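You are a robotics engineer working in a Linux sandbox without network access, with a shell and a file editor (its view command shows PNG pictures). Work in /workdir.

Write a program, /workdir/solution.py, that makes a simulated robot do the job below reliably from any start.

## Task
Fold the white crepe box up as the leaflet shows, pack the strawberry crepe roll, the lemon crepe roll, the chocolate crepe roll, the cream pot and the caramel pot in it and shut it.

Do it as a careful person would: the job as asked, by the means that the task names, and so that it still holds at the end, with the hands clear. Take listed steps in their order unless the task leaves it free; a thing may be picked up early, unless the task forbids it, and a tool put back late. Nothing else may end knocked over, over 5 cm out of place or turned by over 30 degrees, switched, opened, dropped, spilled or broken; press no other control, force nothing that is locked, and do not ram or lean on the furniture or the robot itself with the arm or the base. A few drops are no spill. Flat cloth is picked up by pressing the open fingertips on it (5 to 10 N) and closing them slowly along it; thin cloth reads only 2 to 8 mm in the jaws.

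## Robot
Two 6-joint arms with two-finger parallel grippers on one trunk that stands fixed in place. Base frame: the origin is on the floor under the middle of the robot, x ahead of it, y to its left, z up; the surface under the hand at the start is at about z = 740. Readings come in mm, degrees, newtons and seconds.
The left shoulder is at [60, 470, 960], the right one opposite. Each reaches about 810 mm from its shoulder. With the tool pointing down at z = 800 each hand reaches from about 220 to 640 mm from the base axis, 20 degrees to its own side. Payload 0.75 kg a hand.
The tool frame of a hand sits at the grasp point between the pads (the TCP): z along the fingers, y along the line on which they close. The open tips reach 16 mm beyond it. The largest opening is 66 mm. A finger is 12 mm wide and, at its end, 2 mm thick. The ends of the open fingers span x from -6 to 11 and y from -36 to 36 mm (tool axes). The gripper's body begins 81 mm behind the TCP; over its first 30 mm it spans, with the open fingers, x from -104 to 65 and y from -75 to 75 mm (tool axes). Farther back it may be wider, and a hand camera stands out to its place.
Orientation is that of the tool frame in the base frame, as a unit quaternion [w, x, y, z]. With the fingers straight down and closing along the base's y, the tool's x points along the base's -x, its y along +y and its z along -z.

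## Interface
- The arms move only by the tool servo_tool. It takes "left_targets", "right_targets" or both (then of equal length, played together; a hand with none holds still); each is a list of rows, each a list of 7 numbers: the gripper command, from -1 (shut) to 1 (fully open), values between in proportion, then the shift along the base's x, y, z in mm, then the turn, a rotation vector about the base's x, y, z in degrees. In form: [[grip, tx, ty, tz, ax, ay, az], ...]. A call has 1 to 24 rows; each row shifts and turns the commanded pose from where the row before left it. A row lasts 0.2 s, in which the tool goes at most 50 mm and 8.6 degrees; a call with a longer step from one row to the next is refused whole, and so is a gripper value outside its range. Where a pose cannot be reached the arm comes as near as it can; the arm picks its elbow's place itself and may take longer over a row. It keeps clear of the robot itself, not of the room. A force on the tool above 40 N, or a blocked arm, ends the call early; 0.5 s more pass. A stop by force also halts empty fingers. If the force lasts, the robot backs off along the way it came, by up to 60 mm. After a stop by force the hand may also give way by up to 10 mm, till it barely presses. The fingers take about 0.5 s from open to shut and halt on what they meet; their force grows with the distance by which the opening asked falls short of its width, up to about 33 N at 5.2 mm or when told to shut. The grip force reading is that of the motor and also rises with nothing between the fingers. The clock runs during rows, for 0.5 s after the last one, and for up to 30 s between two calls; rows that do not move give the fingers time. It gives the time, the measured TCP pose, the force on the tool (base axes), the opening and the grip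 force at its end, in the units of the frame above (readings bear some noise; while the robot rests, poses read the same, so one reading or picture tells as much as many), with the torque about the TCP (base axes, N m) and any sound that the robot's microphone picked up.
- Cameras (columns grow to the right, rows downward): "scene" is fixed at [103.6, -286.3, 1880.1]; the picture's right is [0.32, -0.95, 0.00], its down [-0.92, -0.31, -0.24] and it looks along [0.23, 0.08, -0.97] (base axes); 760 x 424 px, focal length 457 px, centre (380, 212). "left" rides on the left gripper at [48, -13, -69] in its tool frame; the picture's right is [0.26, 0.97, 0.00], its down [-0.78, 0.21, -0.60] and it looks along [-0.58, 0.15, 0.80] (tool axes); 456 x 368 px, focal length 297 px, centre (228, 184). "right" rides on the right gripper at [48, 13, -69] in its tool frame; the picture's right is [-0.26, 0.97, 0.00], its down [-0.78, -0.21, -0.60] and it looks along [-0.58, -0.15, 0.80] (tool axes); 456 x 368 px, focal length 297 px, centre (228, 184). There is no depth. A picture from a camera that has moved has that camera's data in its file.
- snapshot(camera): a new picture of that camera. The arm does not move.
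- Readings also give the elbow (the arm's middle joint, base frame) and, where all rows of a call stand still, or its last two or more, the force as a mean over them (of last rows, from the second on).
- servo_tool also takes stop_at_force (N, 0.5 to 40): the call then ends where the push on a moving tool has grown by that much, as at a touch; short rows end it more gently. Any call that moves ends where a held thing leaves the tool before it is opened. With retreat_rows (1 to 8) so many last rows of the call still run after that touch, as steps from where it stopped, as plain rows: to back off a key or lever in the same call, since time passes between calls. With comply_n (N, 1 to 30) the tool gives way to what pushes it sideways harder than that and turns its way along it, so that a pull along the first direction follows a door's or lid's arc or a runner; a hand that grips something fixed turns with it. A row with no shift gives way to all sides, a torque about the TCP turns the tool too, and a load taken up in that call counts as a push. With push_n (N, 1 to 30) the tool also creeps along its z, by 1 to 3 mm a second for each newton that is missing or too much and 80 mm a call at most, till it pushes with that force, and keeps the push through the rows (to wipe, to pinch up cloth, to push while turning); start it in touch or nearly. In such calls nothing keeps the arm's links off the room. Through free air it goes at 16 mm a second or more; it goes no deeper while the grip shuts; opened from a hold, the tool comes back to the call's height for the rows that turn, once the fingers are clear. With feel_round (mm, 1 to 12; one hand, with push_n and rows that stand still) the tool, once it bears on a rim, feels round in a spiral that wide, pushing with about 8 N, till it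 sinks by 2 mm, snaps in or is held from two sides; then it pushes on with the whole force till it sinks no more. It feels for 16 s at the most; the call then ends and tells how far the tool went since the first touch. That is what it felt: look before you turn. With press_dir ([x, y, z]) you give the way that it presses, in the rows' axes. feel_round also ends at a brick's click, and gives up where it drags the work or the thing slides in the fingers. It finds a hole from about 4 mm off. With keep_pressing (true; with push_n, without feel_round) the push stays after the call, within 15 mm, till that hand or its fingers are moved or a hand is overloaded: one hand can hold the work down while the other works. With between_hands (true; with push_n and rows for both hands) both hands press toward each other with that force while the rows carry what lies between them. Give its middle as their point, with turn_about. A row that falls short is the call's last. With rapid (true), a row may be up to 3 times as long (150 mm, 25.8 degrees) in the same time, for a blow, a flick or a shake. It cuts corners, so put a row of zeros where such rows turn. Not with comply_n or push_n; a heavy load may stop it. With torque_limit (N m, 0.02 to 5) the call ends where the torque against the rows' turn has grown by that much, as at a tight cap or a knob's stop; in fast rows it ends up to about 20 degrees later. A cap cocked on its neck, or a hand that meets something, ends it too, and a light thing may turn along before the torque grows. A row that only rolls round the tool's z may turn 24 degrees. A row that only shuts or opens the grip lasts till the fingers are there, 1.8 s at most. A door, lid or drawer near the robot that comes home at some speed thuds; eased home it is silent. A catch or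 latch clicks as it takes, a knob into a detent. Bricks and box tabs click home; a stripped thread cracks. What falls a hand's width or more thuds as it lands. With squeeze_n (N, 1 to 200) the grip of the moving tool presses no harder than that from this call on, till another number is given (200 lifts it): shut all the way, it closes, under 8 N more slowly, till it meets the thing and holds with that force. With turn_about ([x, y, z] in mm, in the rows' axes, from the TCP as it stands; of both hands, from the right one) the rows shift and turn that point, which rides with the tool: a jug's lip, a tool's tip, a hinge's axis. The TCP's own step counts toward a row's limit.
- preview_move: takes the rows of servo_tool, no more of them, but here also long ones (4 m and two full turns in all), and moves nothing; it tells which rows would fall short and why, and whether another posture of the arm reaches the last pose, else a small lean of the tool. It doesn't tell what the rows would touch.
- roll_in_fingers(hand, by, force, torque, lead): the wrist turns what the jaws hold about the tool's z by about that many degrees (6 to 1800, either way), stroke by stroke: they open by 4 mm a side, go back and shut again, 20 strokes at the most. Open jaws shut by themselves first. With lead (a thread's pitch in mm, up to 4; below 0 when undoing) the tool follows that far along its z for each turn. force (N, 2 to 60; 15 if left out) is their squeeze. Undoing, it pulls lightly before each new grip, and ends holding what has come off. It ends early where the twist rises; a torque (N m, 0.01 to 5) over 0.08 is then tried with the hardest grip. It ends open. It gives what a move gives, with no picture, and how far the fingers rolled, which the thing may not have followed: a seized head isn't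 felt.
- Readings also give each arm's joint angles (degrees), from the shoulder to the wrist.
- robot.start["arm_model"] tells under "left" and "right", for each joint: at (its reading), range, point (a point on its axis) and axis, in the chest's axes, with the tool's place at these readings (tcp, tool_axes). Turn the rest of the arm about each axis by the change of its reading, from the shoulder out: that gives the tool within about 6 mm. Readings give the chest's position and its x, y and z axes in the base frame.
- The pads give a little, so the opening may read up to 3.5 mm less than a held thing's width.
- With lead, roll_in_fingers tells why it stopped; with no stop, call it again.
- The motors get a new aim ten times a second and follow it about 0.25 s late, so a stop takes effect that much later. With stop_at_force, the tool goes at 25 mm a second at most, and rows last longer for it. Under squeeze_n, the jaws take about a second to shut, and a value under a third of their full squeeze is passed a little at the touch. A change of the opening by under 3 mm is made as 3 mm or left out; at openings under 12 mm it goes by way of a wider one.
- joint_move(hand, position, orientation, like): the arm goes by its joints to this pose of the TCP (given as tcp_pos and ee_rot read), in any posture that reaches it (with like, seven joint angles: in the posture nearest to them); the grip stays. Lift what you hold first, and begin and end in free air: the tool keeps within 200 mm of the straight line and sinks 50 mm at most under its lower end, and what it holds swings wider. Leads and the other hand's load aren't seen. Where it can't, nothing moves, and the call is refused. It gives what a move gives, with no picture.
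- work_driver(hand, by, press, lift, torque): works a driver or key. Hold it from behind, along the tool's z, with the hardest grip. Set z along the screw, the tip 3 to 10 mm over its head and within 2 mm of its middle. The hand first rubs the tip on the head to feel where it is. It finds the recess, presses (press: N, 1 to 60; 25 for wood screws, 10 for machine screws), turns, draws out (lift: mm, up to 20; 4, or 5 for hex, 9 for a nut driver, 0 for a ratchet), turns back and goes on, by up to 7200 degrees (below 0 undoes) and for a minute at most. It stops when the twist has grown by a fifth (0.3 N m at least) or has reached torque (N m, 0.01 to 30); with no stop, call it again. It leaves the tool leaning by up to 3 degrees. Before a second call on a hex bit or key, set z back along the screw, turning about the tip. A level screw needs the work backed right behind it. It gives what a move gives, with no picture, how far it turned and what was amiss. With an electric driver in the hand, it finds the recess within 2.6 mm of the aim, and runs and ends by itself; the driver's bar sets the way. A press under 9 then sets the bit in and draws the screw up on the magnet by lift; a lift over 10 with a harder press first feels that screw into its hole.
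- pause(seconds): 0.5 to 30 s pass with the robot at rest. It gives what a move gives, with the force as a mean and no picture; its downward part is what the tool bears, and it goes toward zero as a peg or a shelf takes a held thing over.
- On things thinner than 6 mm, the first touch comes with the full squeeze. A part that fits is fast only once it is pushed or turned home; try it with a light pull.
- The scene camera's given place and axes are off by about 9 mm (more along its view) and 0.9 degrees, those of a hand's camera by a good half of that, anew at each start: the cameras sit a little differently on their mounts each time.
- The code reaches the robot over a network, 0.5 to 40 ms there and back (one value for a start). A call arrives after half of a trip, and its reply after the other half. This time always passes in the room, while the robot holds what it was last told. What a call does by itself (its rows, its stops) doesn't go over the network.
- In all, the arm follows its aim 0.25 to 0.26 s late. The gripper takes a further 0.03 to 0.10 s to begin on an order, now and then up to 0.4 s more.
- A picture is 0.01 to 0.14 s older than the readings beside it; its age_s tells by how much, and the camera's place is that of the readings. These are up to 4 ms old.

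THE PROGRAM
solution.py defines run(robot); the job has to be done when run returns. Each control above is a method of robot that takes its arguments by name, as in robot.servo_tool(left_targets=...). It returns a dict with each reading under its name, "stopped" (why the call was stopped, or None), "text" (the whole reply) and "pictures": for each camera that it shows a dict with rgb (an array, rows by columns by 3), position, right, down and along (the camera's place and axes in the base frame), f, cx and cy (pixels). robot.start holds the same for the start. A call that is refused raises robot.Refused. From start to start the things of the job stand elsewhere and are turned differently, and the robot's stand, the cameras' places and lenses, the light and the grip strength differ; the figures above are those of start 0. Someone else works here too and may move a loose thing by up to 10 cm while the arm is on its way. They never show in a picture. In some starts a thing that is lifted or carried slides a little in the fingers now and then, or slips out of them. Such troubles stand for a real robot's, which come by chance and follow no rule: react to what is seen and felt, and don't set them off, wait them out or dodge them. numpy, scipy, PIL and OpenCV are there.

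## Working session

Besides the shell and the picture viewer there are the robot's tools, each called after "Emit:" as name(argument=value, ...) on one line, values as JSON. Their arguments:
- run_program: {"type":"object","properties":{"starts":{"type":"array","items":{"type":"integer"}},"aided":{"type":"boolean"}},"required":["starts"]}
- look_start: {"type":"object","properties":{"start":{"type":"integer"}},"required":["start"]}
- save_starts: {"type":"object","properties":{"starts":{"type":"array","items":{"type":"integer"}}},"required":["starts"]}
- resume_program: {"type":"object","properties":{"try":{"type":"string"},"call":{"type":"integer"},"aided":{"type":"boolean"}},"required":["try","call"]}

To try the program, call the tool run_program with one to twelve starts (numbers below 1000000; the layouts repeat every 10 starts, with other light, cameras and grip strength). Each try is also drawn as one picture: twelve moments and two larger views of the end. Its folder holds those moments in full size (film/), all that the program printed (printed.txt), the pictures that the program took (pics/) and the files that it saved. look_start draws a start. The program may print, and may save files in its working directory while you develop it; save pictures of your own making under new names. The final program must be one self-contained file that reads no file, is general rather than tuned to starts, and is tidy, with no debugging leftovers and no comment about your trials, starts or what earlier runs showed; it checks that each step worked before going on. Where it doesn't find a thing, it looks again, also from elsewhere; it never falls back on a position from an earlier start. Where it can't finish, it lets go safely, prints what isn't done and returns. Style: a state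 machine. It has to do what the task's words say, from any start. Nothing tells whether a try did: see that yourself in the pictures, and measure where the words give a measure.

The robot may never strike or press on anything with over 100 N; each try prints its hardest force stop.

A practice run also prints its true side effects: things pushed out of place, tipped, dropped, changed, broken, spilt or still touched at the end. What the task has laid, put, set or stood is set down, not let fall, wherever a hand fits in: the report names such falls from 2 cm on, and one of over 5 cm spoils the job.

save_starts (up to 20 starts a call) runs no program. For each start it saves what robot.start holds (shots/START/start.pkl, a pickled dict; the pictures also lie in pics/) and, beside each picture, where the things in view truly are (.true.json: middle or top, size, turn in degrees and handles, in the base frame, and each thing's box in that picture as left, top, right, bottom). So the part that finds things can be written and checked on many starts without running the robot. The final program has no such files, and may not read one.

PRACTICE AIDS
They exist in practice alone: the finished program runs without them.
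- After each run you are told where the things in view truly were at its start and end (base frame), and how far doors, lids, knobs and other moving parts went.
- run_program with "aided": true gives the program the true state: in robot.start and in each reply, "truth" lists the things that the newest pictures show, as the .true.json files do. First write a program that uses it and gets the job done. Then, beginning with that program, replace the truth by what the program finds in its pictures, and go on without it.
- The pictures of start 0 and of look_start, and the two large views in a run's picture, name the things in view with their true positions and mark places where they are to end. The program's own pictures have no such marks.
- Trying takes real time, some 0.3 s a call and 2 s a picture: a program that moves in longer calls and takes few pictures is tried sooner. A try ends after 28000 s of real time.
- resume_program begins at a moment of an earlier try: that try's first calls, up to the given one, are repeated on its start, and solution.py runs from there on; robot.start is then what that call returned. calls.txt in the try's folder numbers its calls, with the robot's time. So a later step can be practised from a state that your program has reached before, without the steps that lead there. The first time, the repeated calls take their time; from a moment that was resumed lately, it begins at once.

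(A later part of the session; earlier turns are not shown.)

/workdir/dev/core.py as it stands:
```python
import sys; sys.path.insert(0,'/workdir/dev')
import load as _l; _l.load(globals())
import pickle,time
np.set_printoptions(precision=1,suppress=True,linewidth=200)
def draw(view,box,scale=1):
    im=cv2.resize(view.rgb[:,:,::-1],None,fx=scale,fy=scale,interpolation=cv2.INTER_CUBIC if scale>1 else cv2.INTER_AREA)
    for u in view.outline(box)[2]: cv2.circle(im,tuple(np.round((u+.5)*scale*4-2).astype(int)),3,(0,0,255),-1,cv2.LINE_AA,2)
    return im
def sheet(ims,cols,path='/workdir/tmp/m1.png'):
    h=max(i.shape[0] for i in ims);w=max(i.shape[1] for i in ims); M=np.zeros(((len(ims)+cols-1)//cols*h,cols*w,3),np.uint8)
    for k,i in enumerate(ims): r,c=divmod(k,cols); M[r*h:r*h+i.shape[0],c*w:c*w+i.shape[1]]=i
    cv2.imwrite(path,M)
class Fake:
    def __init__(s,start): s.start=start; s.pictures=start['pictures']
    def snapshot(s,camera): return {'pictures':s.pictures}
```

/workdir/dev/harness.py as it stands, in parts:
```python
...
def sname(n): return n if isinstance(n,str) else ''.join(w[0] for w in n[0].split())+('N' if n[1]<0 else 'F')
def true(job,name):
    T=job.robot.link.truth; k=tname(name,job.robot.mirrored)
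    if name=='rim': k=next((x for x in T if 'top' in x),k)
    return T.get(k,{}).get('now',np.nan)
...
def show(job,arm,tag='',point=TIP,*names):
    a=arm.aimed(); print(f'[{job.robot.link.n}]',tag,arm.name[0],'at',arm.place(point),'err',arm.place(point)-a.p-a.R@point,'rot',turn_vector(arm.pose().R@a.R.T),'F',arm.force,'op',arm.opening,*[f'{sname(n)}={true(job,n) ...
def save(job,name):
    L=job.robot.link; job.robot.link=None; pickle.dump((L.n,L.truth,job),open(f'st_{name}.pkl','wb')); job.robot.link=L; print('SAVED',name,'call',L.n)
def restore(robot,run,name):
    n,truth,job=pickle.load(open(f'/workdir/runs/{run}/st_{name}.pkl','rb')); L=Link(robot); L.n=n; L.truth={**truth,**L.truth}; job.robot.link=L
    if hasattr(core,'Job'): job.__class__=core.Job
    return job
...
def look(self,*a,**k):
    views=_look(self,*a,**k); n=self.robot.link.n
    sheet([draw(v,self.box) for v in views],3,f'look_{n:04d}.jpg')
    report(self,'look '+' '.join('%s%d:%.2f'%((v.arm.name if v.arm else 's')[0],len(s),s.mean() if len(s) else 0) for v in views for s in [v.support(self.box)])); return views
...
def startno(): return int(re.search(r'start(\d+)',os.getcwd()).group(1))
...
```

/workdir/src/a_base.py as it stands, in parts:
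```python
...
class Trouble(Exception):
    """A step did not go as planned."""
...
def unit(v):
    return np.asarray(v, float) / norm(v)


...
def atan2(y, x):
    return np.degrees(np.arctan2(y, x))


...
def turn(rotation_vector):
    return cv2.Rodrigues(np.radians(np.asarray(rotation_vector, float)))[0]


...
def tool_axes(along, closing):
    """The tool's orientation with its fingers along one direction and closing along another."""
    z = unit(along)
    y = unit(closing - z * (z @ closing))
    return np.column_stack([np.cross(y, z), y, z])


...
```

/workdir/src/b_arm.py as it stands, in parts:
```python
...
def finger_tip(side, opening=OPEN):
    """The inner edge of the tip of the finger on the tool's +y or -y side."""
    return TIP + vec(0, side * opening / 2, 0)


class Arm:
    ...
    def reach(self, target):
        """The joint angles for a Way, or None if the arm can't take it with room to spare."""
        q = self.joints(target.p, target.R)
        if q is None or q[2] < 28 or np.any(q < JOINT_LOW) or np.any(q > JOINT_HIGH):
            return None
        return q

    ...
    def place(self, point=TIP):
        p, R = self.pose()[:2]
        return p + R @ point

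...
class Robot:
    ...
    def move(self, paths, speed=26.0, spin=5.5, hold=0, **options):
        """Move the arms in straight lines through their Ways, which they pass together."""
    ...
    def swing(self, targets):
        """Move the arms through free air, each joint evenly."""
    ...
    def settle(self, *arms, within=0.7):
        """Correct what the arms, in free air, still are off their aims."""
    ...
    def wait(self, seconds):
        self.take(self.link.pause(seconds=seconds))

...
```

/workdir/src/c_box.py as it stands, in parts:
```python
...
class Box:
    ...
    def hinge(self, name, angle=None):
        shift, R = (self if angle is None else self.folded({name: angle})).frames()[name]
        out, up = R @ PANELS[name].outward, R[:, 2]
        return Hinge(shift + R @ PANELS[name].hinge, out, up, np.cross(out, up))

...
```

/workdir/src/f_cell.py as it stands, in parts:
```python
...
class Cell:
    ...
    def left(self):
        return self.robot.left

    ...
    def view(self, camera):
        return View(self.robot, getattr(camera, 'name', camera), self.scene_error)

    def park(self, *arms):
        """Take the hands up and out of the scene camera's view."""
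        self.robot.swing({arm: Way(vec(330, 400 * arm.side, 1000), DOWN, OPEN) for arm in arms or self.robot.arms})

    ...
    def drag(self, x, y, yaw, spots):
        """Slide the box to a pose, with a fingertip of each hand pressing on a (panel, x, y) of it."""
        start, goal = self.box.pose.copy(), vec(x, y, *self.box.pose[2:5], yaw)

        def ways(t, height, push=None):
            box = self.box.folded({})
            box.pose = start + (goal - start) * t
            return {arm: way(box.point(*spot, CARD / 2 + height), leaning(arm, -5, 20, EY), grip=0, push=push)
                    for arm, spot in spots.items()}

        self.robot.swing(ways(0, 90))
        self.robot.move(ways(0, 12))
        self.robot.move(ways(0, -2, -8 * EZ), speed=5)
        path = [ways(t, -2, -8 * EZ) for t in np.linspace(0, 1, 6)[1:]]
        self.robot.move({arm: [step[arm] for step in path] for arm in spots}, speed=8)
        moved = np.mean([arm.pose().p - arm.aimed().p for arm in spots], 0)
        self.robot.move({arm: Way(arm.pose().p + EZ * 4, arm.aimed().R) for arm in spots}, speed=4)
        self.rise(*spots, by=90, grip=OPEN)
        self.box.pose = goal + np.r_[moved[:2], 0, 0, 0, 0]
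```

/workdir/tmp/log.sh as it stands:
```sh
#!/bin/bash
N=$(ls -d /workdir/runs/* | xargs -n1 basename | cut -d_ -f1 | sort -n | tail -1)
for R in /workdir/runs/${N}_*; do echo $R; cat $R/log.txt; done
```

```bash
cd /workdir; cat > /workdir/dev/exp_pinch.py <<'E'
from harness import *
def pinch(j,arm,name,along,L,flip,by,squeeze=16,press=16,tilt=0.,chunks=1,d=9,inward=0,step=5,pics=False,first=True):
    r=j.robot; box=j.box; a0=box[name]; to=a0+by
    def geom(angle):
        h0=box.hinge(name,0); h=box.hinge(name,angle)
        foot=h0.origin+h0.axis*along-h0.out*d+h0.up*CARD/2
        return h0,foot,atan2(L*sin(angle),d+L*cos(angle))
    def at(angle,height=0,opening=OPEN,grip=None,push=None,back=0):
        h0,foot,rho=geom(angle); rho0=geom(a0)[2]
        R=turn(h0.axis*(rho-rho0-3.0+tilt))@tool_axes(-h0.up,h0.out*flip)
        return way(foot+h0.up*height+h0.out*back,R,finger_tip(-flip,opening),grip,push)
    if first: r.swing({arm:at(a0,75+L*sin(a0),grip=OPEN)}); r.settle(arm); j.look(arm,shift=3)
    h0=geom(0)[0]
    r.move({arm:at(a0,8)},speed=15); r.settle(arm)
    r.move({arm:at(a0,-1.5,push=-press*EZ)},speed=3); show(j,arm,'landed',finger_tip(-flip),name)
    w=d+L*cos(a0); P=-press*EZ-h0.out*inward
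    r.move({arm:at(a0,-1.5,w,0,P)},hold=int(2+(66-w)/8),squeeze_n=squeeze); show(j,arm,'squeezed',finger_tip(-flip,arm.opening),name); w=arm.opening
    if pics: j.view(arm)
    edges=np.linspace(a0,to,chunks+1)
    for a,b in zip(edges,edges[1:]):
        r.move({arm:[at(x,-1.5,w,0,P) for x in np.linspace(a,b,int((b-a)/step)+2)[1:]]},squeeze_n=squeeze,spin=7); show(j,arm,'%.0f'%b,finger_tip(-flip,arm.opening),name)
        if pics: j.view(arm)
        if arm.opening<w-10: break
    r.move({arm:at(b,5,OPEN,OPEN)},hold=2,squeeze_n=200); r.move({arm:at(a0,80)}); j.look(arm,j.right,unsure={name:(a0,min(50,a0+30))},shift=8); box[name]=true(j,name)
E
cat > /workdir/solution.py <<'E'
import sys; sys.path.insert(0,'/workdir/dev')
from exp_pinch import *
@experiment
def run(robot):
    j=restore(robot,f'038_start{startno()}','placed'); r=j.robot; L,R=r.arms
    r.swing({R:way(j.box.at(-20,-200,130),DOWN)})
    for i in range(3): pinch(j,L,('side',NEAR),40,52.9,1,(36,45,50)[i],tilt=.6,squeeze=(16,12,10)[i],press=18,d=6,first=i==0,chunks=2,pics=True)
    for i in range(3): pinch(j,L,('side',FAR),-70,52.9,-1,(36,45,50)[i],tilt=.6,squeeze=(12,12,10)[i],press=18,d=6,first=i==0)
E
```

```text
(no output)
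```

Emit:
resume_program(try="038_start3", call=39, aided=true)

```text
start 3: the program ran to its end; ended at 120 s after 66 calls; force stops 0; side effects: takeaway is still touched; takeaway left side is still touched; picture: runs/039_start3/film.png
truly, at the start (base frame, mm): white crepe box middle [446.0, 94.0, 741.0], turned -174.0 degrees; strawberry crepe roll middle [510.0, 460.0, 750.0], turned 2.0 degrees; white crepe box inside top [446.0, 93.0, 743.0], turned -174.0 degrees; lemon crepe roll middle [376.0, 347.0, 750.0], turned 18.0 degrees; chocolate crepe roll middle [641.0, -338.0, 750.0], turned 161.0 degrees; cream pot middle [482.0, -394.0, 750.0], turned 10.0 degrees; caramel pot middle [545.0, -498.0, 750.0], turned -169.0 degrees; white crepe box right side middle [319.0, 81.0, 741.0], turned to 0.0 degrees (shut 90.0, open 0.0); white crepe box right back ear middle [332.0, -51.0, 741.0], turned to 0.0 degrees (shut 90.0, open 0.0); white crepe box right lid wing middle [356.0, -181.0, 741.0], turned to 0.0 degrees (shut 90.0, open 0.0); white crepe box right front ear middle [305.0, 213.0, 741.0], turned to -0.0 degrees (shut 90.0, open 0.0); white crepe box back wall middle [460.0, -38.0, 741.0], turned to -0.0 degrees (shut 90.0, open 0.0); white crepe box front wall middle [433.0, 227.0, 741.0], turned to -0.0 degrees (shut 90.0, open 0.0); white crepe box lid middle [473.0, -166.0, 741.0], turned to 0.0 degrees (shut 90.0, open 0.0); white crepe box wall top middle [430.0, 257.0, 741.0], turned to -0.0 degrees (shut 90.0, open 0.0); white crepe box inner wall middle [427.0, 286.0, 741.0], turned to 0.0 degrees (shut 90.0, open 0.0)
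truly, at the end (base frame, mm): white crepe box middle [416.0, 97.0, 741.0], turned -178.0 degrees; strawberry crepe roll middle [510.0, 460.0, 750.0], turned 2.0 degrees; white crepe box inside top [416.0, 95.0, 743.0], turned -178.0 degrees; lemon crepe roll middle [375.0, 349.0, 750.0], turned 17.0 degrees; chocolate crepe roll middle [641.0, -338.0, 750.0], turned 161.0 degrees; cream pot middle [482.0, -394.0, 750.0], turned 10.0 degrees; caramel pot middle [545.0, -498.0, 750.0], turned -169.0 degrees; white crepe box left front ear middle [540.0, 233.0, 742.0], turned to 0.0 degrees (shut 90.0, open 0.0); white crepe box left side middle [544.0, 101.0, 742.0], turned to 0.4 degrees (shut 90.0, open 0.0); white crepe box front wall middle [412.0, 230.0, 742.0], turned to 0.1 degrees (shut 90.0, open 0.0); white crepe box wall top middle [411.0, 260.0, 742.0], turned to -0.0 degrees (shut 90.0, open 0.0); white crepe box back wall middle [420.0, -36.0, 742.0], turned to 0.0 degrees (shut 90.0, open 0.0); white crepe box lid middle [424.0, -164.0, 742.0], turned to -0.0 degrees (shut 90.0, open 0.0); white crepe box inner wall middle [410.0, 289.0, 742.0], turned to -0.0 degrees (shut 90.0, open 0.0); white crepe box right back ear middle [296.0, -40.0, 755.0], turned to 0.1 degrees (shut 90.0, open 0.0); white crepe box right lid wing middle [306.0, -172.0, 742.0], turned to 0.1 degrees (shut 90.0, open 0.0)
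truly, parts that move: white crepe box right side turns from 90 (shut) to 0 (open) degrees: 0 at the start, 0 to 64.6 on the way, 30.3 at the end; white crepe box right back ear turns from 90 (shut) to 0 (open) degrees: 0 at the start, 0 to 0.1 on the way, 0.1 at the end; white crepe box right lid wing turns from 90 (shut) to 0 (open) degrees: 0 at the start, 0 to 0.1 on the way, 0.1 at the end; white crepe box right front ear turns from 90 (shut) to 0 (open) degrees: -0 at the start, -0 to 0.1 on the way, 0.1 at the end; white crepe box back wall turns from 90 (shut) to 0 (open) degrees: -0 at the start, -0 to 0.1 on the way, 0 at the end; white crepe box front wall turns from 90 (shut) to 0 (open) degrees: -0 at the start, -0 to 0.1 on the way, 0.1 at the end; white crepe box lid turns from 90 (shut) to 0 (open) degrees: 0 at the start, -0.1 to 0 on the way, -0 at the end; white crepe box wall top turns from 90 (shut) to 0 (open) degrees: -0 at the start, -0 to -0 on the way, -0 at the end
ABORTED
```

```bash
cd /workdir; bash tmp/log.sh
```

```text
/workdir/runs/039_start3
[44 t61] look l86:1.00 box [411.4 100.8   2.8] [410.0, 101.0, 741.0] -177.0  
[48] landed l at [312.5 139.4 742.7] err [-1.4  3.4  1. ] rot [ 0.7 -0.1  0.3] F [-2.8  3.9 26.6] op 65.3 sN=0.1
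[49] squeezed l at [311.1 139.  742.6] err [-1.5  3.   1. ] rot [0.7 0.1 0.4] F [-9.5 11.  24. ] op 56.3 sN=0.3
[51] 18 l at [311.2 138.6 743.4] err [-2.3  2.6  1.6] rot [0.4 0.3 0.4] F [-8.6 10.2 24.2] op 55.4 sN=18.1
[53] 36 l at [304.6 137.5 744.2] err [ 1.8  2.  -3.9] rot [-0.4  0.1  0. ] F [-3.8  2.2 12.1] op 30.7 sN=4.5
[58 t73] look l89:1.00 r61:1.00 box [407.4  99.7   3.1] [405.0, 101.0, 741.0] -177.0  sN=5/4
[62] landed l at [307.9 137.6 742.5] err [-1.9  3.2  0.8] rot [0.5 0.1 0.1] F [-2.4  3.4 32.7] op 64.6 sN=4.5
[63] squeezed l at [307.3 137.4 742.5] err [-1.   3.   0.9] rot [0.6 0.1 0.2] F [-6.1  9.8 25.4] op 55.7 sN=4.7
[65] 27 l at [307.3 137.1 743.4] err [-2.   2.7  1.5] rot [ 0.4 -0.1  0.1] F [-8.2  9.6 24.3] op 54.7 sN=26.7
[67] 50 l at [303.  134.8 744.4] err [-4.4  0.5  0.8] rot [-0.3  0.6 -1.4] F [-7.8  7.3 21.4] op 49.6 sN=46.1
[72 t85] look l81:1.00 r63:1.00 box [412.3  96.3   2.6] [410.0, 97.0, 741.0] -178.0  sN=19/17
[76] landed l at [313.2 133.1 742.5] err [-1.8  1.   0.8] rot [0.1 0.5 0.7] F [-4.4  5.7 23.2] op 65.6 sN=17.4
[77] squeezed l at [312.4 132.8 742.5] err [-0.8  0.8  0.9] rot [0.3 0.5 0.6] F [-4.2  5.3 19.4] op 52.8 sN=17.5
[79] 42 l at [309.6 131.1 743.8] err [-3.3 -0.8  1.3] rot [-0.3  0.7 -0.2] F [-6.2  5.8 20.7] op 48.3 sN=41.6
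[81] 67 l at [309.  130.5 744.7] err [-3.6 -1.4  0.7] rot [-0.6  0.6 -0.2] F [-6.2  4.3 19.5] op 46.1 sN=64.6
[86 t99] look l81:0.98 r65:1.00 box [415.8  94.4   2.3] [414.0, 95.0, 741.0] -178.0  sN=31/30
[90 t103] look l81:1.00 box [416.3  93.6   1.9] [414.0, 95.0, 741.0] -178.0  sN=30/30
[94] landed l at [508.3 167.5 743. ] err [-1.2  0.8  1.3] rot [ 0.8  0.3 -0.1] F [-13.9  10.8  25.3] op 65.3 sF=0.0
[95] squeezed l at [510.2 167.7 743. ] err [0.9 1.  1.3] rot [ 0.2 -0.4 -0.1] F [10.5 -5.6 16.7] op 59.2 sF=0.4
[96] 36 l at [514.8 167.5 743.4] err [-4.1  0.5 -3.7] rot [0.6 0.5 0.6] F [ 0.6 -2.7 14.3] op 37.4 sF=0.1
[100 t114] look l83:1.00 r64:1.00 box [416.7  94.9   2. ] [414.0, 97.0, 741.0] -178.0  sN=30/30 sF=-1/0
[104] landed l at [508.3 169.1 743.6] err [-1.5  0.9  1.9] rot [0.1 0.5 0.4] F [ 2.2 -3.1 26.4] op 64.6 sF=0.1
[105] squeezed l at [511.9 169.2 743.2] err [1.7 1.  1.5] rot [-0.2  0.   0.5] F [12.6 -6.7 13.9] op 58.2 sF=0.4

  File "/workdir/dev/harness.py", line 48, in run
    try: f(robot)
         ~^^^^^^^
  File "solution.py", line 8, in run
    for i in range(3): pinch(j,L,('side',FAR),-70,52.9,-1,(36,45,50)[i],tilt=.6,squeeze=(12,12,10)[i],press=18,d=6,first=i==0)
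                       ~~~~~^^^^^^^^^^^^^^^^^^^^^^^^^^^^^^^^^^^^^^^^^^^^^^^^^^^^^^^^^^^^^^^^^^^^^^^^^^^^^^^^^^^^^^^^^^^^^^^^^^
  File "/workdir/dev/exp_pinch.py", line 21, in pinch
    r.move({arm:[at(x,-1.5,w,0,P) for x in np.linspace(a,b,int((b-a)/step)+2)[1:]]},squeeze_n=squeeze,spin=7); show(j,arm,'%.0f'%b,finger_tip(-flip,arm.opening),name)
    ~~~~~~^^^^^^^^^^^^^^^^^^^^^^^^^^^^^^^^^^^^^^^^^^^^^^^^^^^^^^^^^^^^^^^^^^^^^^^^^^^^^^^^^^^^^^^^^^^^^^^^^^^
  File "/workdir/src/b_arm.py", line 210, in move
    raise Trouble(f'the {self.outer(arm.name)} arm does not reach {b.p.round()}')
core.Trouble: the left arm does not reach [525. 171. 771.]
```

```bash
cd /workdir; ls runs/039_start3/pics | grep png | tr '\n' ' '; python3 - <<'E'
import cv2,glob,numpy as np
F=sorted(glob.glob('runs/039_start3/pics/*left.png'))
F=[f for f in F if '000_' not in f][1:4]+[f for f in F if '000_' not in f][5:8]
print(F)
ims=[cv2.resize(cv2.imread(f)[60:260,90:400],None,fx=2,fy=2,interpolation=cv2.INTER_CUBIC) for f in F]
ims=[(255*(i/255.)**.7).astype(np.uint8) for i in ims]
cv2.imwrite('tmp/m1.png',np.vstack([np.hstack(ims[:3]),np.hstack(ims[3:])]))
E
```

```text
049_scene.png 055_left.png 062_left.png 064_left.png 066_left.png 070_left.png 071_right.png 078_left.png 080_left.png 083_left.png 086_left.png 087_right.png 094_left.png 097_left.png 099_left.png 103_left.png 104_right.png 108_left.png 119_left.png 120_right.png ['runs/039_start3/pics/062_left.png', 'runs/039_start3/pics/064_left.png', 'runs/039_start3/pics/066_left.png', 'runs/039_start3/pics/078_left.png', 'runs/039_start3/pics/080_left.png', 'runs/039_start3/pics/083_left.png']
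```

View /workdir/tmp/m1.png

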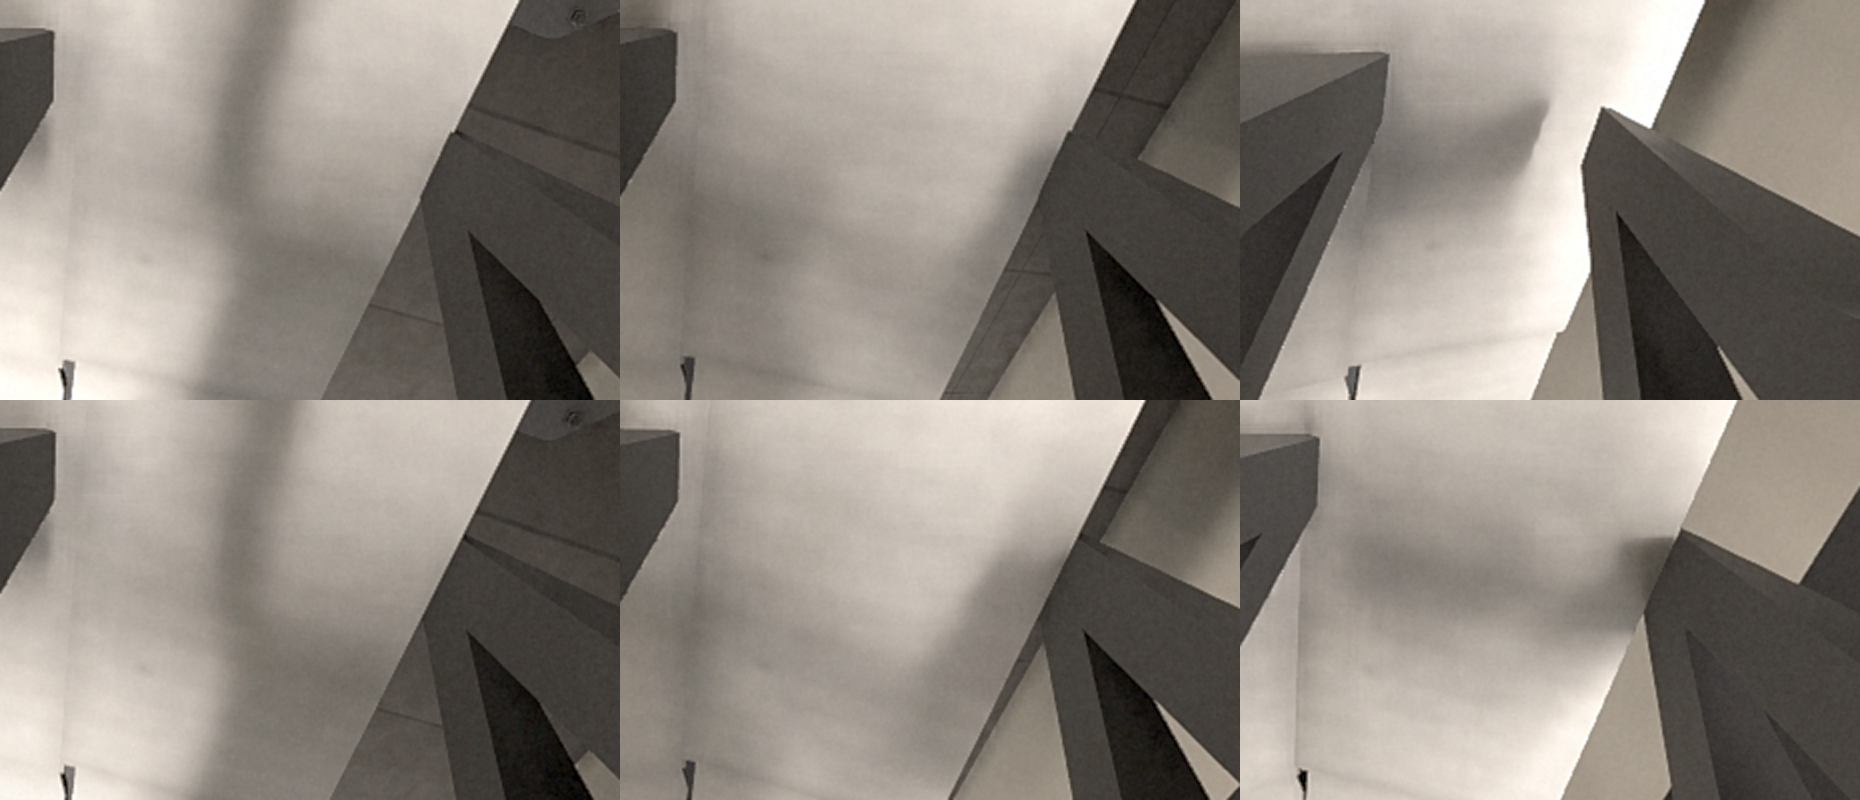

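```bash
cd /workdir/src && cat > g_fold.py <<'E'
# ----------------------------------------------------------------------------------- folding

def lasting(bend):
    """The fold that a fresh crease keeps after it has been bent this far."""
    return max(0.0, .58 * (bend - 15.5))


class Folder(Cell):
    """The ways of folding one crease."""

    def flip_for(self, arm, ways):
        """Which finger (+1 or -1) to use so that the arm reaches ways(finger) with the least wrist roll."""
        rolls = {}
        for flip in (1, -1):
            joints = [arm.reach(target) for target in ways(flip)]
            if all(q is not None for q in joints):
                rolls[flip] = max(abs(q[5]) for q in joints)
        if not rolls:
            raise Trouble('the box is out of reach')
        return min(rolls, key=rolls.get)

    def pinch(self, arm, name, along, width, squeeze=24, roll=55, press=17):
        """Raise a low panel: one fingertip holds its crease down, the other takes its edge round."""
        robot, start = self.robot, self.box[name]
        inset, gap = 4.0, 4 + width * cos(start)
        wide = min(OPEN, gap + 9)

        def at(flip, lean, opening=gap, height=-1.0, grip=None, push=None):
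            flat = self.box.hinge(name, 0)
            foot = flat.origin + flat.axis * along - flat.out * inset + flat.up * (CARD / 2 + height)
            axes = turn(flat.axis * (lean - 2.6)) @ tool_axes(-flat.up, flat.out * flip)
            return way(foot, axes, finger_tip(-flip, opening), grip, push)

        flip = self.flip_for(arm, lambda flip: [at(flip, 0), at(flip, roll), at(flip, 0, height=90)])
        above = lambda: at(flip, 0, wide, 70 + width * sin(start) / 2, wide)
        robot.swing({arm: above()})
        self.look(arm, shift=3)
        robot.move({arm: at(flip, 0, wide, 9)}, speed=15)
        robot.settle(arm)
        push = -press * EZ
        robot.move({arm: at(flip, 0, wide, push=push)}, speed=3)
        robot.move({arm: at(flip, 0, grip=gap - 14, push=push)}, hold=3, squeeze_n=12)
        held = arm.opening
        self.note(arm, name, 'squeezed')
        robot.move({arm: [at(flip, lean, held, push=push) for lean in (4, 8)]}, squeeze_n=14)
        self.note(arm, name, '8')
        robot.move({arm: [at(flip, lean, held - lean / 15, push=push) for lean in np.arange(13, roll + .1, 4.2)]},
                   squeeze_n=squeeze)
        self.note(arm, name, 'rolled')
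        back = max(0, lasting(start + roll) - start + 4)
        robot.move({arm: [at(flip, lean, held - 3, push=push / 2) for lean in np.linspace(roll, back, 8)[1:]]})
        robot.move({arm: at(flip, back, OPEN, 2, OPEN)}, hold=1, squeeze_n=200)
        robot.move({arm: [at(flip, back / 2, OPEN, 25), above()]})
        self.look(arm, unsure={name: (start - 3, lasting(start + roll) + 12)})

    def crease(self, arm, name, along, width, bend=144, seconds=20):
        """Take a raised panel by its faces, bend it well over and hold it there."""
        robot, start = self.robot, self.box[name]
        depth = min(width * sin(start) - 1, width - 20)

        def at(flip, angle, height=0.0, wide=0.0, grip=None, push=None):
            hinge, flat = self.box.hinge(name, angle), self.box.hinge(name, 0)
            axes = turn(flat.axis * max(0, angle - 90)) @ tool_axes(-flat.up, flat.out * flip)
            edge = hinge.origin + hinge.axis * along + hinge.out * width - hinge.up * CARD / 2
            slant = min(angle, 90)
            opening = depth * cos(slant) / sin(slant) + CARD / sin(slant)
            point = TIP + vec(0, flip * opening / 2, -depth)
            return way(edge + flat.up * height, axes, point, opening + wide if grip is None else grip, push)

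        flip = self.flip_for(arm, lambda flip: [at(flip, start), at(flip, bend), at(flip, start, 90)])
        robot.swing({arm: at(flip, start, 85, 16)})
        self.look(arm, shift=3)
        robot.move({arm: at(flip, start, 25, 16)}, speed=15)
        robot.settle(arm)
        robot.move({arm: at(flip, start, 1, 16)}, speed=6)
        self.note(arm, name, 'down')
        robot.move({arm: [at(flip, angle, 0, -7, push=-8 * EZ) for angle in np.linspace(start, 90, 12)]}, hold=1, squeeze_n=200)
        self.note(arm, name, 'closed')
        robot.move({arm: [at(flip, angle, grip=0, push=-np.interp(angle, (90, bend), (8, 15)) * EZ)
                          for angle in np.linspace(90, bend, 13)[1:]]})
        self.note(arm, name, 'bent')
        robot.wait(seconds)
        self.note(arm, name, 'held')
        robot.move({arm: [at(flip, angle, grip=0, push=-6 * EZ) for angle in np.linspace(bend, 90, 11)[1:]]})
        robot.move({arm: at(flip, 90, grip=36)}, hold=2)
        robot.move({arm: at(flip, 90, 90, grip=36)})
        self.look(arm, unsure={name: (start, 100)})

    def note(self, arm, name, tag):
        pass
E
cat >> /workdir/dev/harness.py <<'E'
def _note(self,arm,name,tag): show(self,arm,tag,TIP,*(name if isinstance(name,list) else [name]))
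Folder.note=_note
Job=core.Job=getattr(core,'Job',Folder)
E
cd /workdir; python3 - <<'E'
s=open('src/f_cell.py').read()
s=s.replace("""        path = [ways(t, -2, -8 * EZ) for t in np.linspace(0, 1, 6)[1:]]
        self.robot.move({arm: [step[arm] for step in path] for arm in spots}, speed=8)
""","""        path = [ways(t, -2) for t in np.linspace(0, 1, 6)]
        pushes = {arm: 4 * unit(path[-1][arm].p - path[0][arm].p) - 8 * EZ for arm in spots}
        self.robot.move({arm: [step[arm]._replace(push=pushes[arm]) for step in path[1:]] for arm in spots}, speed=8)
""")
open('src/f_cell.py','w').write(s)
E
cat > /workdir/solution.py <<'E'
import sys; sys.path.insert(0,'/workdir/dev')
from harness import *
@experiment
def run(robot):
    j=restore(robot,f'037_start{startno()}','cal'); r=j.robot; L,R=r.arms
    j.drag(390,110,0,{L:('base',0,50),R:('lid',0,-260)}); j.park(); j.look('scene',shift=15); save(j,'placed')
    for s in (FAR,NEAR):
        n=('side',s)
        for i in range(5):
            j.pinch(L,n,-70*s,52.9)
            if j.box[n]>33: break
        else: return
        save(j,f'low{s}'); j.crease(L,n,-60*s,52.9); save(j,f'side{s}')
E
```

```text
(no output)
```

Emit:
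resume_program(try="037_start0", call=31, aided=true)

```text
start 0: the program ran to its end; ended at 128 s after 71 calls; force stops 0; side effects: none; picture: runs/040_start0/film.png
truly, at the start (base frame, mm): white crepe box middle [397.0, 154.0, 741.0], turned 178.0 degrees; strawberry crepe roll middle [451.0, 466.0, 750.0], turned -32.0 degrees; white crepe box inside top [397.0, 152.0, 743.0], turned 178.0 degrees; lemon crepe roll middle [654.0, 356.0, 750.0], turned -144.0 degrees; chocolate crepe roll middle [624.0, -430.0, 750.0], turned -144.0 degrees; cream pot middle [348.0, -395.0, 750.0], turned -99.0 degrees; caramel pot middle [328.0, -513.0, 750.0], turned -80.0 degrees; white crepe box right lid wing middle [271.0, -107.0, 741.0], turned to 0.0 degrees (shut 90.0, open 0.0); white crepe box lid middle [389.0, -107.0, 741.0], turned to 0.0 degrees (shut 90.0, open 0.0); white crepe box lid flap middle [385.0, -231.0, 741.0], turned to 0.0 degrees (shut 90.0, open 0.0); white crepe box right side middle [269.0, 158.0, 741.0], turned to 0.0 degrees (shut 90.0, open 0.0); white crepe box right front ear middle [273.0, 290.0, 741.0], turned to -0.0 degrees (shut 90.0, open 0.0); white crepe box front wall middle [401.0, 287.0, 741.0], turned to -0.0 degrees (shut 90.0, open 0.0); white crepe box right back ear middle [265.0, 25.0, 741.0], turned to 0.0 degrees (shut 90.0, open 0.0); white crepe box back wall middle [393.0, 21.0, 741.0], turned to -0.0 degrees (shut 90.0, open 0.0); white crepe box left lid wing middle [507.0, -115.0, 741.0], turned to 0.0 degrees (shut 90.0, open 0.0)
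truly, at the end (base frame, mm): white crepe box middle [376.0, 105.0, 742.0], turned -178.0 degrees; strawberry crepe roll middle [451.0, 466.0, 750.0], turned -32.0 degrees; white crepe box inside top [376.0, 104.0, 743.0], turned -178.0 degrees; lemon crepe roll middle [654.0, 356.0, 750.0], turned -144.0 degrees; chocolate crepe roll middle [624.0, -430.0, 750.0], turned -144.0 degrees; cream pot middle [348.0, -395.0, 750.0], turned -99.0 degrees; caramel pot middle [328.0, -513.0, 750.0], turned -80.0 degrees; white crepe box left front ear middle [499.0, 242.0, 742.0], turned to 0.9 degrees (shut 90.0, open 0.0); white crepe box left side middle [504.0, 110.0, 742.0], turned to 0.4 degrees (shut 90.0, open 0.0); white crepe box front wall middle [371.0, 238.0, 742.0], turned to 0.3 degrees (shut 90.0, open 0.0); white crepe box wall top middle [370.0, 268.0, 742.0], turned to -0.0 degrees (shut 90.0, open 0.0); white crepe box inner wall middle [369.0, 298.0, 742.0], turned to -0.0 degrees (shut 90.0, open 0.0); white crepe box left back ear middle [509.0, -23.0, 742.0], turned to 0.0 degrees (shut 90.0, open 0.0); white crepe box back wall middle [381.0, -28.0, 742.0], turned to -0.0 degrees (shut 90.0, open 0.0); white crepe box right front ear middle [244.0, 233.0, 742.0], turned to 0.3 degrees (shut 90.0, open 0.0); white crepe box right side middle [248.0, 101.0, 742.0], turned to 0.1 degrees (shut 90.0, open 0.0)
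truly, parts that move: white crepe box right lid wing turns from 90 (shut) to 0 (open) degrees: 0 at the start, 0 to 0.1 on the way, 0.1 at the end; white crepe box lid turns from 90 (shut) to 0 (open) degrees: 0 at the start, 0 to 0 on the way, 0 at the end; white crepe box lid flap turns from 90 (shut) to 0 (open) degrees: 0 at the start, 0 to 0.1 on the way, 0.1 at the end; white crepe box right side turns from 90 (shut) to 0 (open) degrees: 0 at the start, 0 to 0.1 on the way, 0.1 at the end; white crepe box right front ear turns from 90 (shut) to 0 (open) degrees: -0 at the start, -0 to 0.3 on the way, 0.3 at the end; white crepe box front wall turns from 90 (shut) to 0 (open) degrees: -0 at the start, -0 to 0.3 on the way, 0.3 at the end; white crepe box right back ear turns from 90 (shut) to 0 (open) degrees: 0 at the start, 0 to 0 on the way, 0 at the end; white crepe box back wall turns from 90 (shut) to 0 (open) degrees: -0 at the start, -0 to 0.1 on the way, -0 at the end
```

```bash
cd /workdir; bash tmp/log.sh
```

```text
/workdir/runs/040_start0
[39 t52] look s477:0.99 box [395.1 111.2   0. ] [399.0, 106.0, 742.0] 180.0  
SAVED placed call 39
[41 t56] look l111:1.00 box [396.5 110.4  -0.2] [399.0, 106.0, 742.0] 180.0  
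[46] squeezed l at [523.8 179.5 741.7] err [ 1.1 -0.5  0.8] rot [-0.2 -0.2  0.1] F [11.1 -5.5 14.5] op 54.4 sF=0.1
[47] 8 l at [523.4 179.6 745.7] err [ 2.1 -0.5  1. ] rot [0.1 0.1 0.1] F [10.3 -6.6 12.4] op 54.4 sF=8.2
[48] rolled l at [510.5 179.9 760.9] err [ 0.7 -0.2 -1.4] rot [ 0.3  0.1 -0.2] F [ 4.3 -2.1 18.3] op 43.2 sF=0.0
[52 t70] look l107:1.00 box [391.9 110.8   0.9] [395.0, 106.0, 742.0] -180.0  sF=2/0
[54 t71] look l104:0.99 box [392.5 107.8   1. ] [395.0, 106.0, 742.0] -180.0  sF=3/0
[57] squeezed l at [517.5 181.3 742. ] err [0.2 1.3 1.1] rot [-0.2 -0.3  0.5] F [ 2.1 -1.2 10.9] op 54.0 sF=0.0
[58] 8 l at [517.2 181.6 745.9] err [1.4 1.7 1.1] rot [-0.2 -0.   0.5] F [ 9.  -5.1 13.1] op 53.6 sF=8.1
[59] rolled l at [505.5 181.2 759.7] err [ 1.2  1.5 -2.4] rot [ 0.3  0.1 -0.2] F [ 3.6 -2.1 15.6] op 41.2 sF=0.0
[63 t83] look l108:1.00 box [383.2 110.1   0.7] [387.0, 108.0, 741.0] -180.0  sF=1/0 feF=0/1
[65 t84] look l103:0.99 box [382.6 108.8   0.3] [387.0, 108.0, 741.0] -180.0  sF=3/0 feF=0/1
[70] squeezed l at [510.  180.6 741.8] err [1.8 1.  0.9] rot [-0.2 -0.3  0.7] F [ 9.3 -4.5 12.6] op 55.2 sF=0.1
[71] 8 l at [509.8 180.7 746. ] err [2.6 1.1 1.3] rot [-0.4 -0.4  0.7] F [10.2 -7.3 11.3] op 54.8 sF=8.7
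[72] rolled l at [495.7 181.6 759.3] err [ 0.2  2.1 -3.3] rot [0.2 0.4 0.1] F [ 2.4 -2.  18.2] op 41.2 sF=0.0
[76 t98] look l108:1.00 box [378.4 110.3   1.3] [382.0, 108.0, 741.0] -179.0  sF=2/0 feF=0/1
[78 t99] look l104:1.00 box [378.9 110.4   1.4] [382.0, 108.0, 741.0] -179.0  sF=2/0 feF=0/1
[83] squeezed l at [503.9 185.2 741.6] err [0.7 1.8 0.7] rot [-0.2 -0.1 -0.2] F [ 8.7 -3.9 13.9] op 55.6 sF=0.2
[84] 8 l at [503.5 185.1 745.9] err [1.  1.7 1.1] rot [ 0.1  0.1 -0.2] F [ 8.8 -6.1 12.4] op 55.2 sF=8.5
[85] rolled l at [489.1 184.5 760. ] err [-1.5  1.4 -2.8] rot [ 0.4  0.6 -0.1] F [ 3.3 -3.1 16.9] op 40.8 sF=0.3
[89 t113] look l108:1.00 box [374.5 109.8   2.3] [378.0, 106.0, 741.0] -178.0  sF=2/0
[91 t114] look l104:1.00 box [374.7 109.6   2. ] [378.0, 106.0, 741.0] -178.0  sF=2/0
[96] squeezed l at [499.4 185.7 741.9] err [1.2 1.7 1. ] rot [-0.1 -0.3  0.2] F [-1.   0.8 12.2] op 56.8 sF=0.5
[97] 8 l at [499.1 185.8 745.6] err [1.1 1.7 0.7] rot [-0.   0.2  0.2] F [ 7.6 -3.5 14.9] op 56.4 sF=8.6
[98] rolled l at [486.  184.4 760.2] err [ 0.   0.7 -3.1] rot [ 0.3  0.3 -0.4] F [ 2.4 -1.5 18. ] op 40.8 sF=0.4
[102 t128] look l108:1.00 box [373.2 109.8   2.5] [376.0, 105.0, 742.0] -178.0  sF=2/0
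```

```bash
cd /workdir; cat > /workdir/solution.py <<'E'
import sys; sys.path.insert(0,'/workdir/dev')
from harness import *
@experiment
def run(robot):
    j=restore(robot,f'040_start{startno()}','placed'); r=j.robot; arm,R=r.arms; name=('side',FAR); along=-70; flip=1; inset=4; gap=56.9
    for k,(S,tilt,inset) in enumerate(((8,2.6,4),(8,3.4,4),(8,4.2,4),(12,3.4,4),(14,3.4,9))):
        gap=52.9+inset
        def at(lean, opening=gap, height=-1.0, grip=None, push=None):
            flat = j.box.hinge(name, 0)
            foot = flat.origin + flat.axis * along - flat.out * inset + flat.up * (CARD / 2 + height)
            axes = turn(flat.axis * (lean - tilt)) @ tool_axes(-flat.up, flat.out * flip)
            return way(foot, axes, finger_tip(-flip, opening), grip, push)
        r.swing({arm:at(0,66,70,66)}); j.box[name]=0; j.look(arm,shift=5)
        r.move({arm: at(0, 66, 9)}, speed=15); r.settle(arm); push=-19*EZ
        r.move({arm: at(0, 66, push=push)}, speed=3)
        r.move({arm: at(0, grip=0, push=push)}, hold=4, squeeze_n=S); held=arm.opening
        print((S,tilt,inset),'F',arm.force,'grasp',r.link.last['left_grasp_force'],'op',held,'tips z',arm.place(finger_tip(-flip,held))[2].round(1),arm.place(finger_tip(flip,held))[2].round(1))
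        for lean in (2,4,6,8,10,12,14,14,14,16,18,20):
            r.move({arm:at(lean,held,push=push)},squeeze_n=S); th=true(j,name)
            print('  %d:%.1f(%.1f,%.0f,%.1f)'%(lean,th,740+52.9*sin(th)-arm.place(finger_tip(flip,arm.opening))[2],r.link.last['left_grasp_force'],arm.opening),end='')
            if arm.opening<held-5: break
        print(); r.move({arm:at(3,arm.opening,8)}); r.move({arm:at(0,66,20,66)},hold=2,squeeze_n=200)
E
```

```text
(no output)
```

Emit:
resume_program(try="040_start0", call=39, aided=true)

```text
start 0: the program ran to its end; ended at 91 s after 40 calls; force stops 0; side effects: none; picture: runs/041_start0/film.png
truly, at the start (base frame, mm): white crepe box middle [397.0, 154.0, 741.0], turned 178.0 degrees; strawberry crepe roll middle [451.0, 466.0, 750.0], turned -32.0 degrees; white crepe box inside top [397.0, 152.0, 743.0], turned 178.0 degrees; lemon crepe roll middle [654.0, 356.0, 750.0], turned -144.0 degrees; chocolate crepe roll middle [624.0, -430.0, 750.0], turned -144.0 degrees; cream pot middle [348.0, -395.0, 750.0], turned -99.0 degrees; caramel pot middle [328.0, -513.0, 750.0], turned -80.0 degrees; white crepe box right lid wing middle [271.0, -107.0, 741.0], turned to 0.0 degrees (shut 90.0, open 0.0); white crepe box lid middle [389.0, -107.0, 741.0], turned to 0.0 degrees (shut 90.0, open 0.0); white crepe box lid flap middle [385.0, -231.0, 741.0], turned to 0.0 degrees (shut 90.0, open 0.0); white crepe box right side middle [269.0, 158.0, 741.0], turned to 0.0 degrees (shut 90.0, open 0.0); white crepe box right front ear middle [273.0, 290.0, 741.0], turned to -0.0 degrees (shut 90.0, open 0.0); white crepe box front wall middle [401.0, 287.0, 741.0], turned to -0.0 degrees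 (shut 90.0, open 0.0); white crepe box right back ear middle [265.0, 25.0, 741.0], turned to 0.0 degrees (shut 90.0, open 0.0); white crepe box back wall middle [393.0, 21.0, 741.0], turned to -0.0 degrees (shut 90.0, open 0.0); white crepe box left lid wing middle [507.0, -115.0, 741.0], turned to 0.0 degrees (shut 90.0, open 0.0)
truly, at the end (base frame, mm): white crepe box middle [401.0, 107.0, 741.0], turned 179.0 degrees; white crepe box inside top [401.0, 105.0, 743.0], turned 179.0 degrees; lemon crepe roll middle [654.0, 356.0, 750.0], turned -144.0 degrees; chocolate crepe roll middle [624.0, -430.0, 750.0], turned -144.0 degrees; cream pot middle [348.0, -395.0, 750.0], turned -99.0 degrees; caramel pot middle [328.0, -513.0, 750.0], turned -80.0 degrees; white crepe box left side middle [529.0, 105.0, 744.0], turned to 4.5 degrees (shut 90.0, open 0.0); white crepe box left front ear middle [531.0, 238.0, 744.0], turned to 0.1 degrees (shut 90.0, open 0.0); white crepe box front wall middle [403.0, 240.0, 742.0], turned to 0.0 degrees (shut 90.0, open 0.0); white crepe box wall top middle [403.0, 270.0, 742.0], turned to -0.0 degrees (shut 90.0, open 0.0); white crepe box inner wall middle [403.0, 300.0, 742.0], turned to -0.0 degrees (shut 90.0, open 0.0); white crepe box left back ear middle [527.0, -27.0, 744.0], turned to 0.0 degrees (shut 90.0, open 0.0); white crepe box back wall middle [399.0, -26.0, 741.0], turned to -0.0 degrees (shut 90.0, open 0.0); white crepe box right side middle [273.0, 109.0, 742.0], turned to 0.1 degrees (shut 90.0, open 0.0); white crepe box right front ear middle [275.0, 241.0, 742.0], turned to 0.1 degrees (shut 90.0, open 0.0); white crepe box lid flap middle [396.0, -278.0, 742.0], turned to 0.1 degrees (shut 90.0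, open 0.0)
truly, parts that move: white crepe box right lid wing turns from 90 (shut) to 0 (open) degrees: 0 at the start, 0 to 0.1 on the way, 0.1 at the end; white crepe box lid turns from 90 (shut) to 0 (open) degrees: 0 at the start, 0 to 0 on the way, 0 at the end; white crepe box lid flap turns from 90 (shut) to 0 (open) degrees: 0 at the start, 0 to 0.1 on the way, 0.1 at the end; white crepe box right side turns from 90 (shut) to 0 (open) degrees: 0 at the start, 0 to 0.1 on the way, 0.1 at the end; white crepe box right front ear turns from 90 (shut) to 0 (open) degrees: -0 at the start, -0 to 0.1 on the way, 0.1 at the end; white crepe box front wall turns from 90 (shut) to 0 (open) degrees: -0 at the start, -0 to 0.1 on the way, 0 at the end; white crepe box right back ear turns from 90 (shut) to 0 (open) degrees: 0 at the start, 0 to 0 on the way, 0 at the end; white crepe box back wall turns from 90 (shut) to 0 (open) degrees: -0 at the start, -0 to 0.1 on the way, -0 at the end
ABORTED
```

```bash
cd /workdir; bash tmp/log.sh | grep -v look
```

```text
/workdir/runs/041_start0
(8, 2.6, 4) F [ 2.5 -0.4 19.1] grasp 8.6 op 54.4 tips z 742.6 740.2
  2:2.2(-0.3,8,54.0)  4:4.3(-0.3,8,54.0)  6:6.2(-0.4,8,54.0)  8:8.3(-0.2,8,54.0)  10:10.5(-0.2,7,53.6)  12:12.5(-0.3,8,53.6)  14:14.5(-0.3,7,53.6)  14:14.6(-0.2,7,53.6)  14:14.6(-0.3,7,53.6)  16:0.0(-14.8,0,50.0)  18:0.1(-13.1,0,38.0)
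(8, 3.4, 4) F [-3.9  3.5 11.2] grasp 6.2 op 52.8 tips z 743.0 740.3
  2:2.0(-0.3,10,52.4)  4:3.6(-0.3,9,52.0)  6:5.5(-0.4,8,52.0)  8:7.4(-0.3,8,52.0)  10:9.7(-0.4,8,52.0)  12:11.7(-0.5,7,51.6)  14:13.5(-0.7,7,51.6)  14:13.5(-0.8,8,51.6)  14:13.5(-0.8,7,51.6)  16:15.4(-0.6,7,51.6)  18:17.5(-0.6,6,51.6)  20:19.4(-0.7,6,51.6)
!! 79 ['stopped in row 4 (left hand): the held thing left the tool; the commanded pose is now the measured one']
Traceback (most recent call last):
  File "/workdir/dev/harness.py", line 48, in run
    try: f(robot)
         ~^^^^^^^
  File "solution.py", line 22, in run
    print(); r.move({arm:at(3,arm.opening,8)}); r.move({arm:at(0,66,20,66)},hold=2,squeeze_n=200)
             ~~~~~~^^^^^^^^^^^^^^^^^^^^^^^^^^^
  File "/workdir/src/b_arm.py", line 212, in move
    self.play({arm: path + path[-1:] * hold for arm, path in steps.items()}, **options)
    ~~~~~~~~~^^^^^^^^^^^^^^^^^^^^^^^^^^^^^^^^^^^^^^^^^^^^^^^^^^^^^^^^^^^^^^^^^^^^^^^^^^
  File "/workdir/src/b_arm.py", line 191, in play
    raise Trouble(f"the move was stopped: {reply['stopped'] or 'out of reach'}")
core.Trouble: the move was stopped: stopped in row 4 (left hand): the held thing left the tool; the commanded pose is now the measured one
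```

```bash
cd /workdir; cat > /workdir/dev/exp_slip.py <<'E'
from harness import *
def trial(j,arm,name,along,L,S,tilt,inset,press=19,inward=0,ratio=1):
    r=j.robot; gap=L+inset
    def at(lean, opening=gap, height=-1.0, grip=None, push=None):
        flat = j.box.hinge(name, 0)
        foot = flat.origin + flat.axis * along - flat.out * inset + flat.up * (CARD / 2 + height)
        axes = turn(flat.axis * (lean - tilt)) @ tool_axes(-flat.up, flat.out * flip)
        return way(foot, axes, finger_tip(-flip, opening), grip, push)
    ok=[]
    for flip in (1,-1):
        q=[arm.reach(at(0)),arm.reach(at(40))]
        if all(x is not None for x in q): ok.append((abs(q[0][5]),flip))
    flip=min(ok)[1]; W=min(66,gap+8)
    r.swing({arm:at(0,W,70,W)}); j.box[name]=0; j.look(arm,shift=5)
    r.move({arm: at(0, W, 9)}, speed=15); r.settle(arm); push=-press*EZ
    r.move({arm: at(0, W, push=push)}, speed=3); push=push-inward*j.box.hinge(name,0).out
    r.move({arm: at(0, grip=0, push=push)}, hold=4, squeeze_n=S); held=arm.opening
    print(sname(name),flip,(S,tilt,inset,inward),'F',arm.force,'op-gap %.1f'%(held-gap),'tips z',arm.place(finger_tip(-flip,held))[2].round(1),arm.place(finger_tip(flip,held))[2].round(1))
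    try:
      for lean in (4,8,12,15,18,21,24,28,32,36,40):
        r.move({arm:at(lean,held,push=push)},squeeze_n=S); th=true(j,name)
        print('  %d:%.1f(%.1f,%.0f,%.1f)'%(lean,th,740+L*sin(th)-arm.place(finger_tip(flip,arm.opening))[2],r.link.last['left_grasp_force' if (arm is j.left)!=r.mirrored else 'right_grasp_force'],arm.opening-gap),end='')
        if th<lean-8: break
    except Trouble: pass
    print(); r.move({arm:at(lean,arm.opening,2,66)},hold=2,squeeze_n=200); r.move({arm:at(0,66,80,66)}); j.box[name]=true(j,name)
E
cat > /workdir/solution.py <<'E'
import sys; sys.path.insert(0,'/workdir/dev')
from exp_slip import *
@experiment
def run(robot):
    j=restore(robot,f'040_start{startno()}','placed'); r=j.robot; L,R=r.arms
    trial(j,L,('side',FAR),-70,52.9,14,2.6,4)
    trial(j,L,('side',NEAR),70,52.9,9,3.2,6); j.park(L)
    trial(j,R,('wing',FAR),20,43.4,11,3.6,4)
    trial(j,R,('wing',NEAR),-20,43.4,20,3.6,4)
    trial(j,R,'flap',0,44.4,9,3.6,10,inward=5)
E
```

```text
(no output)
```

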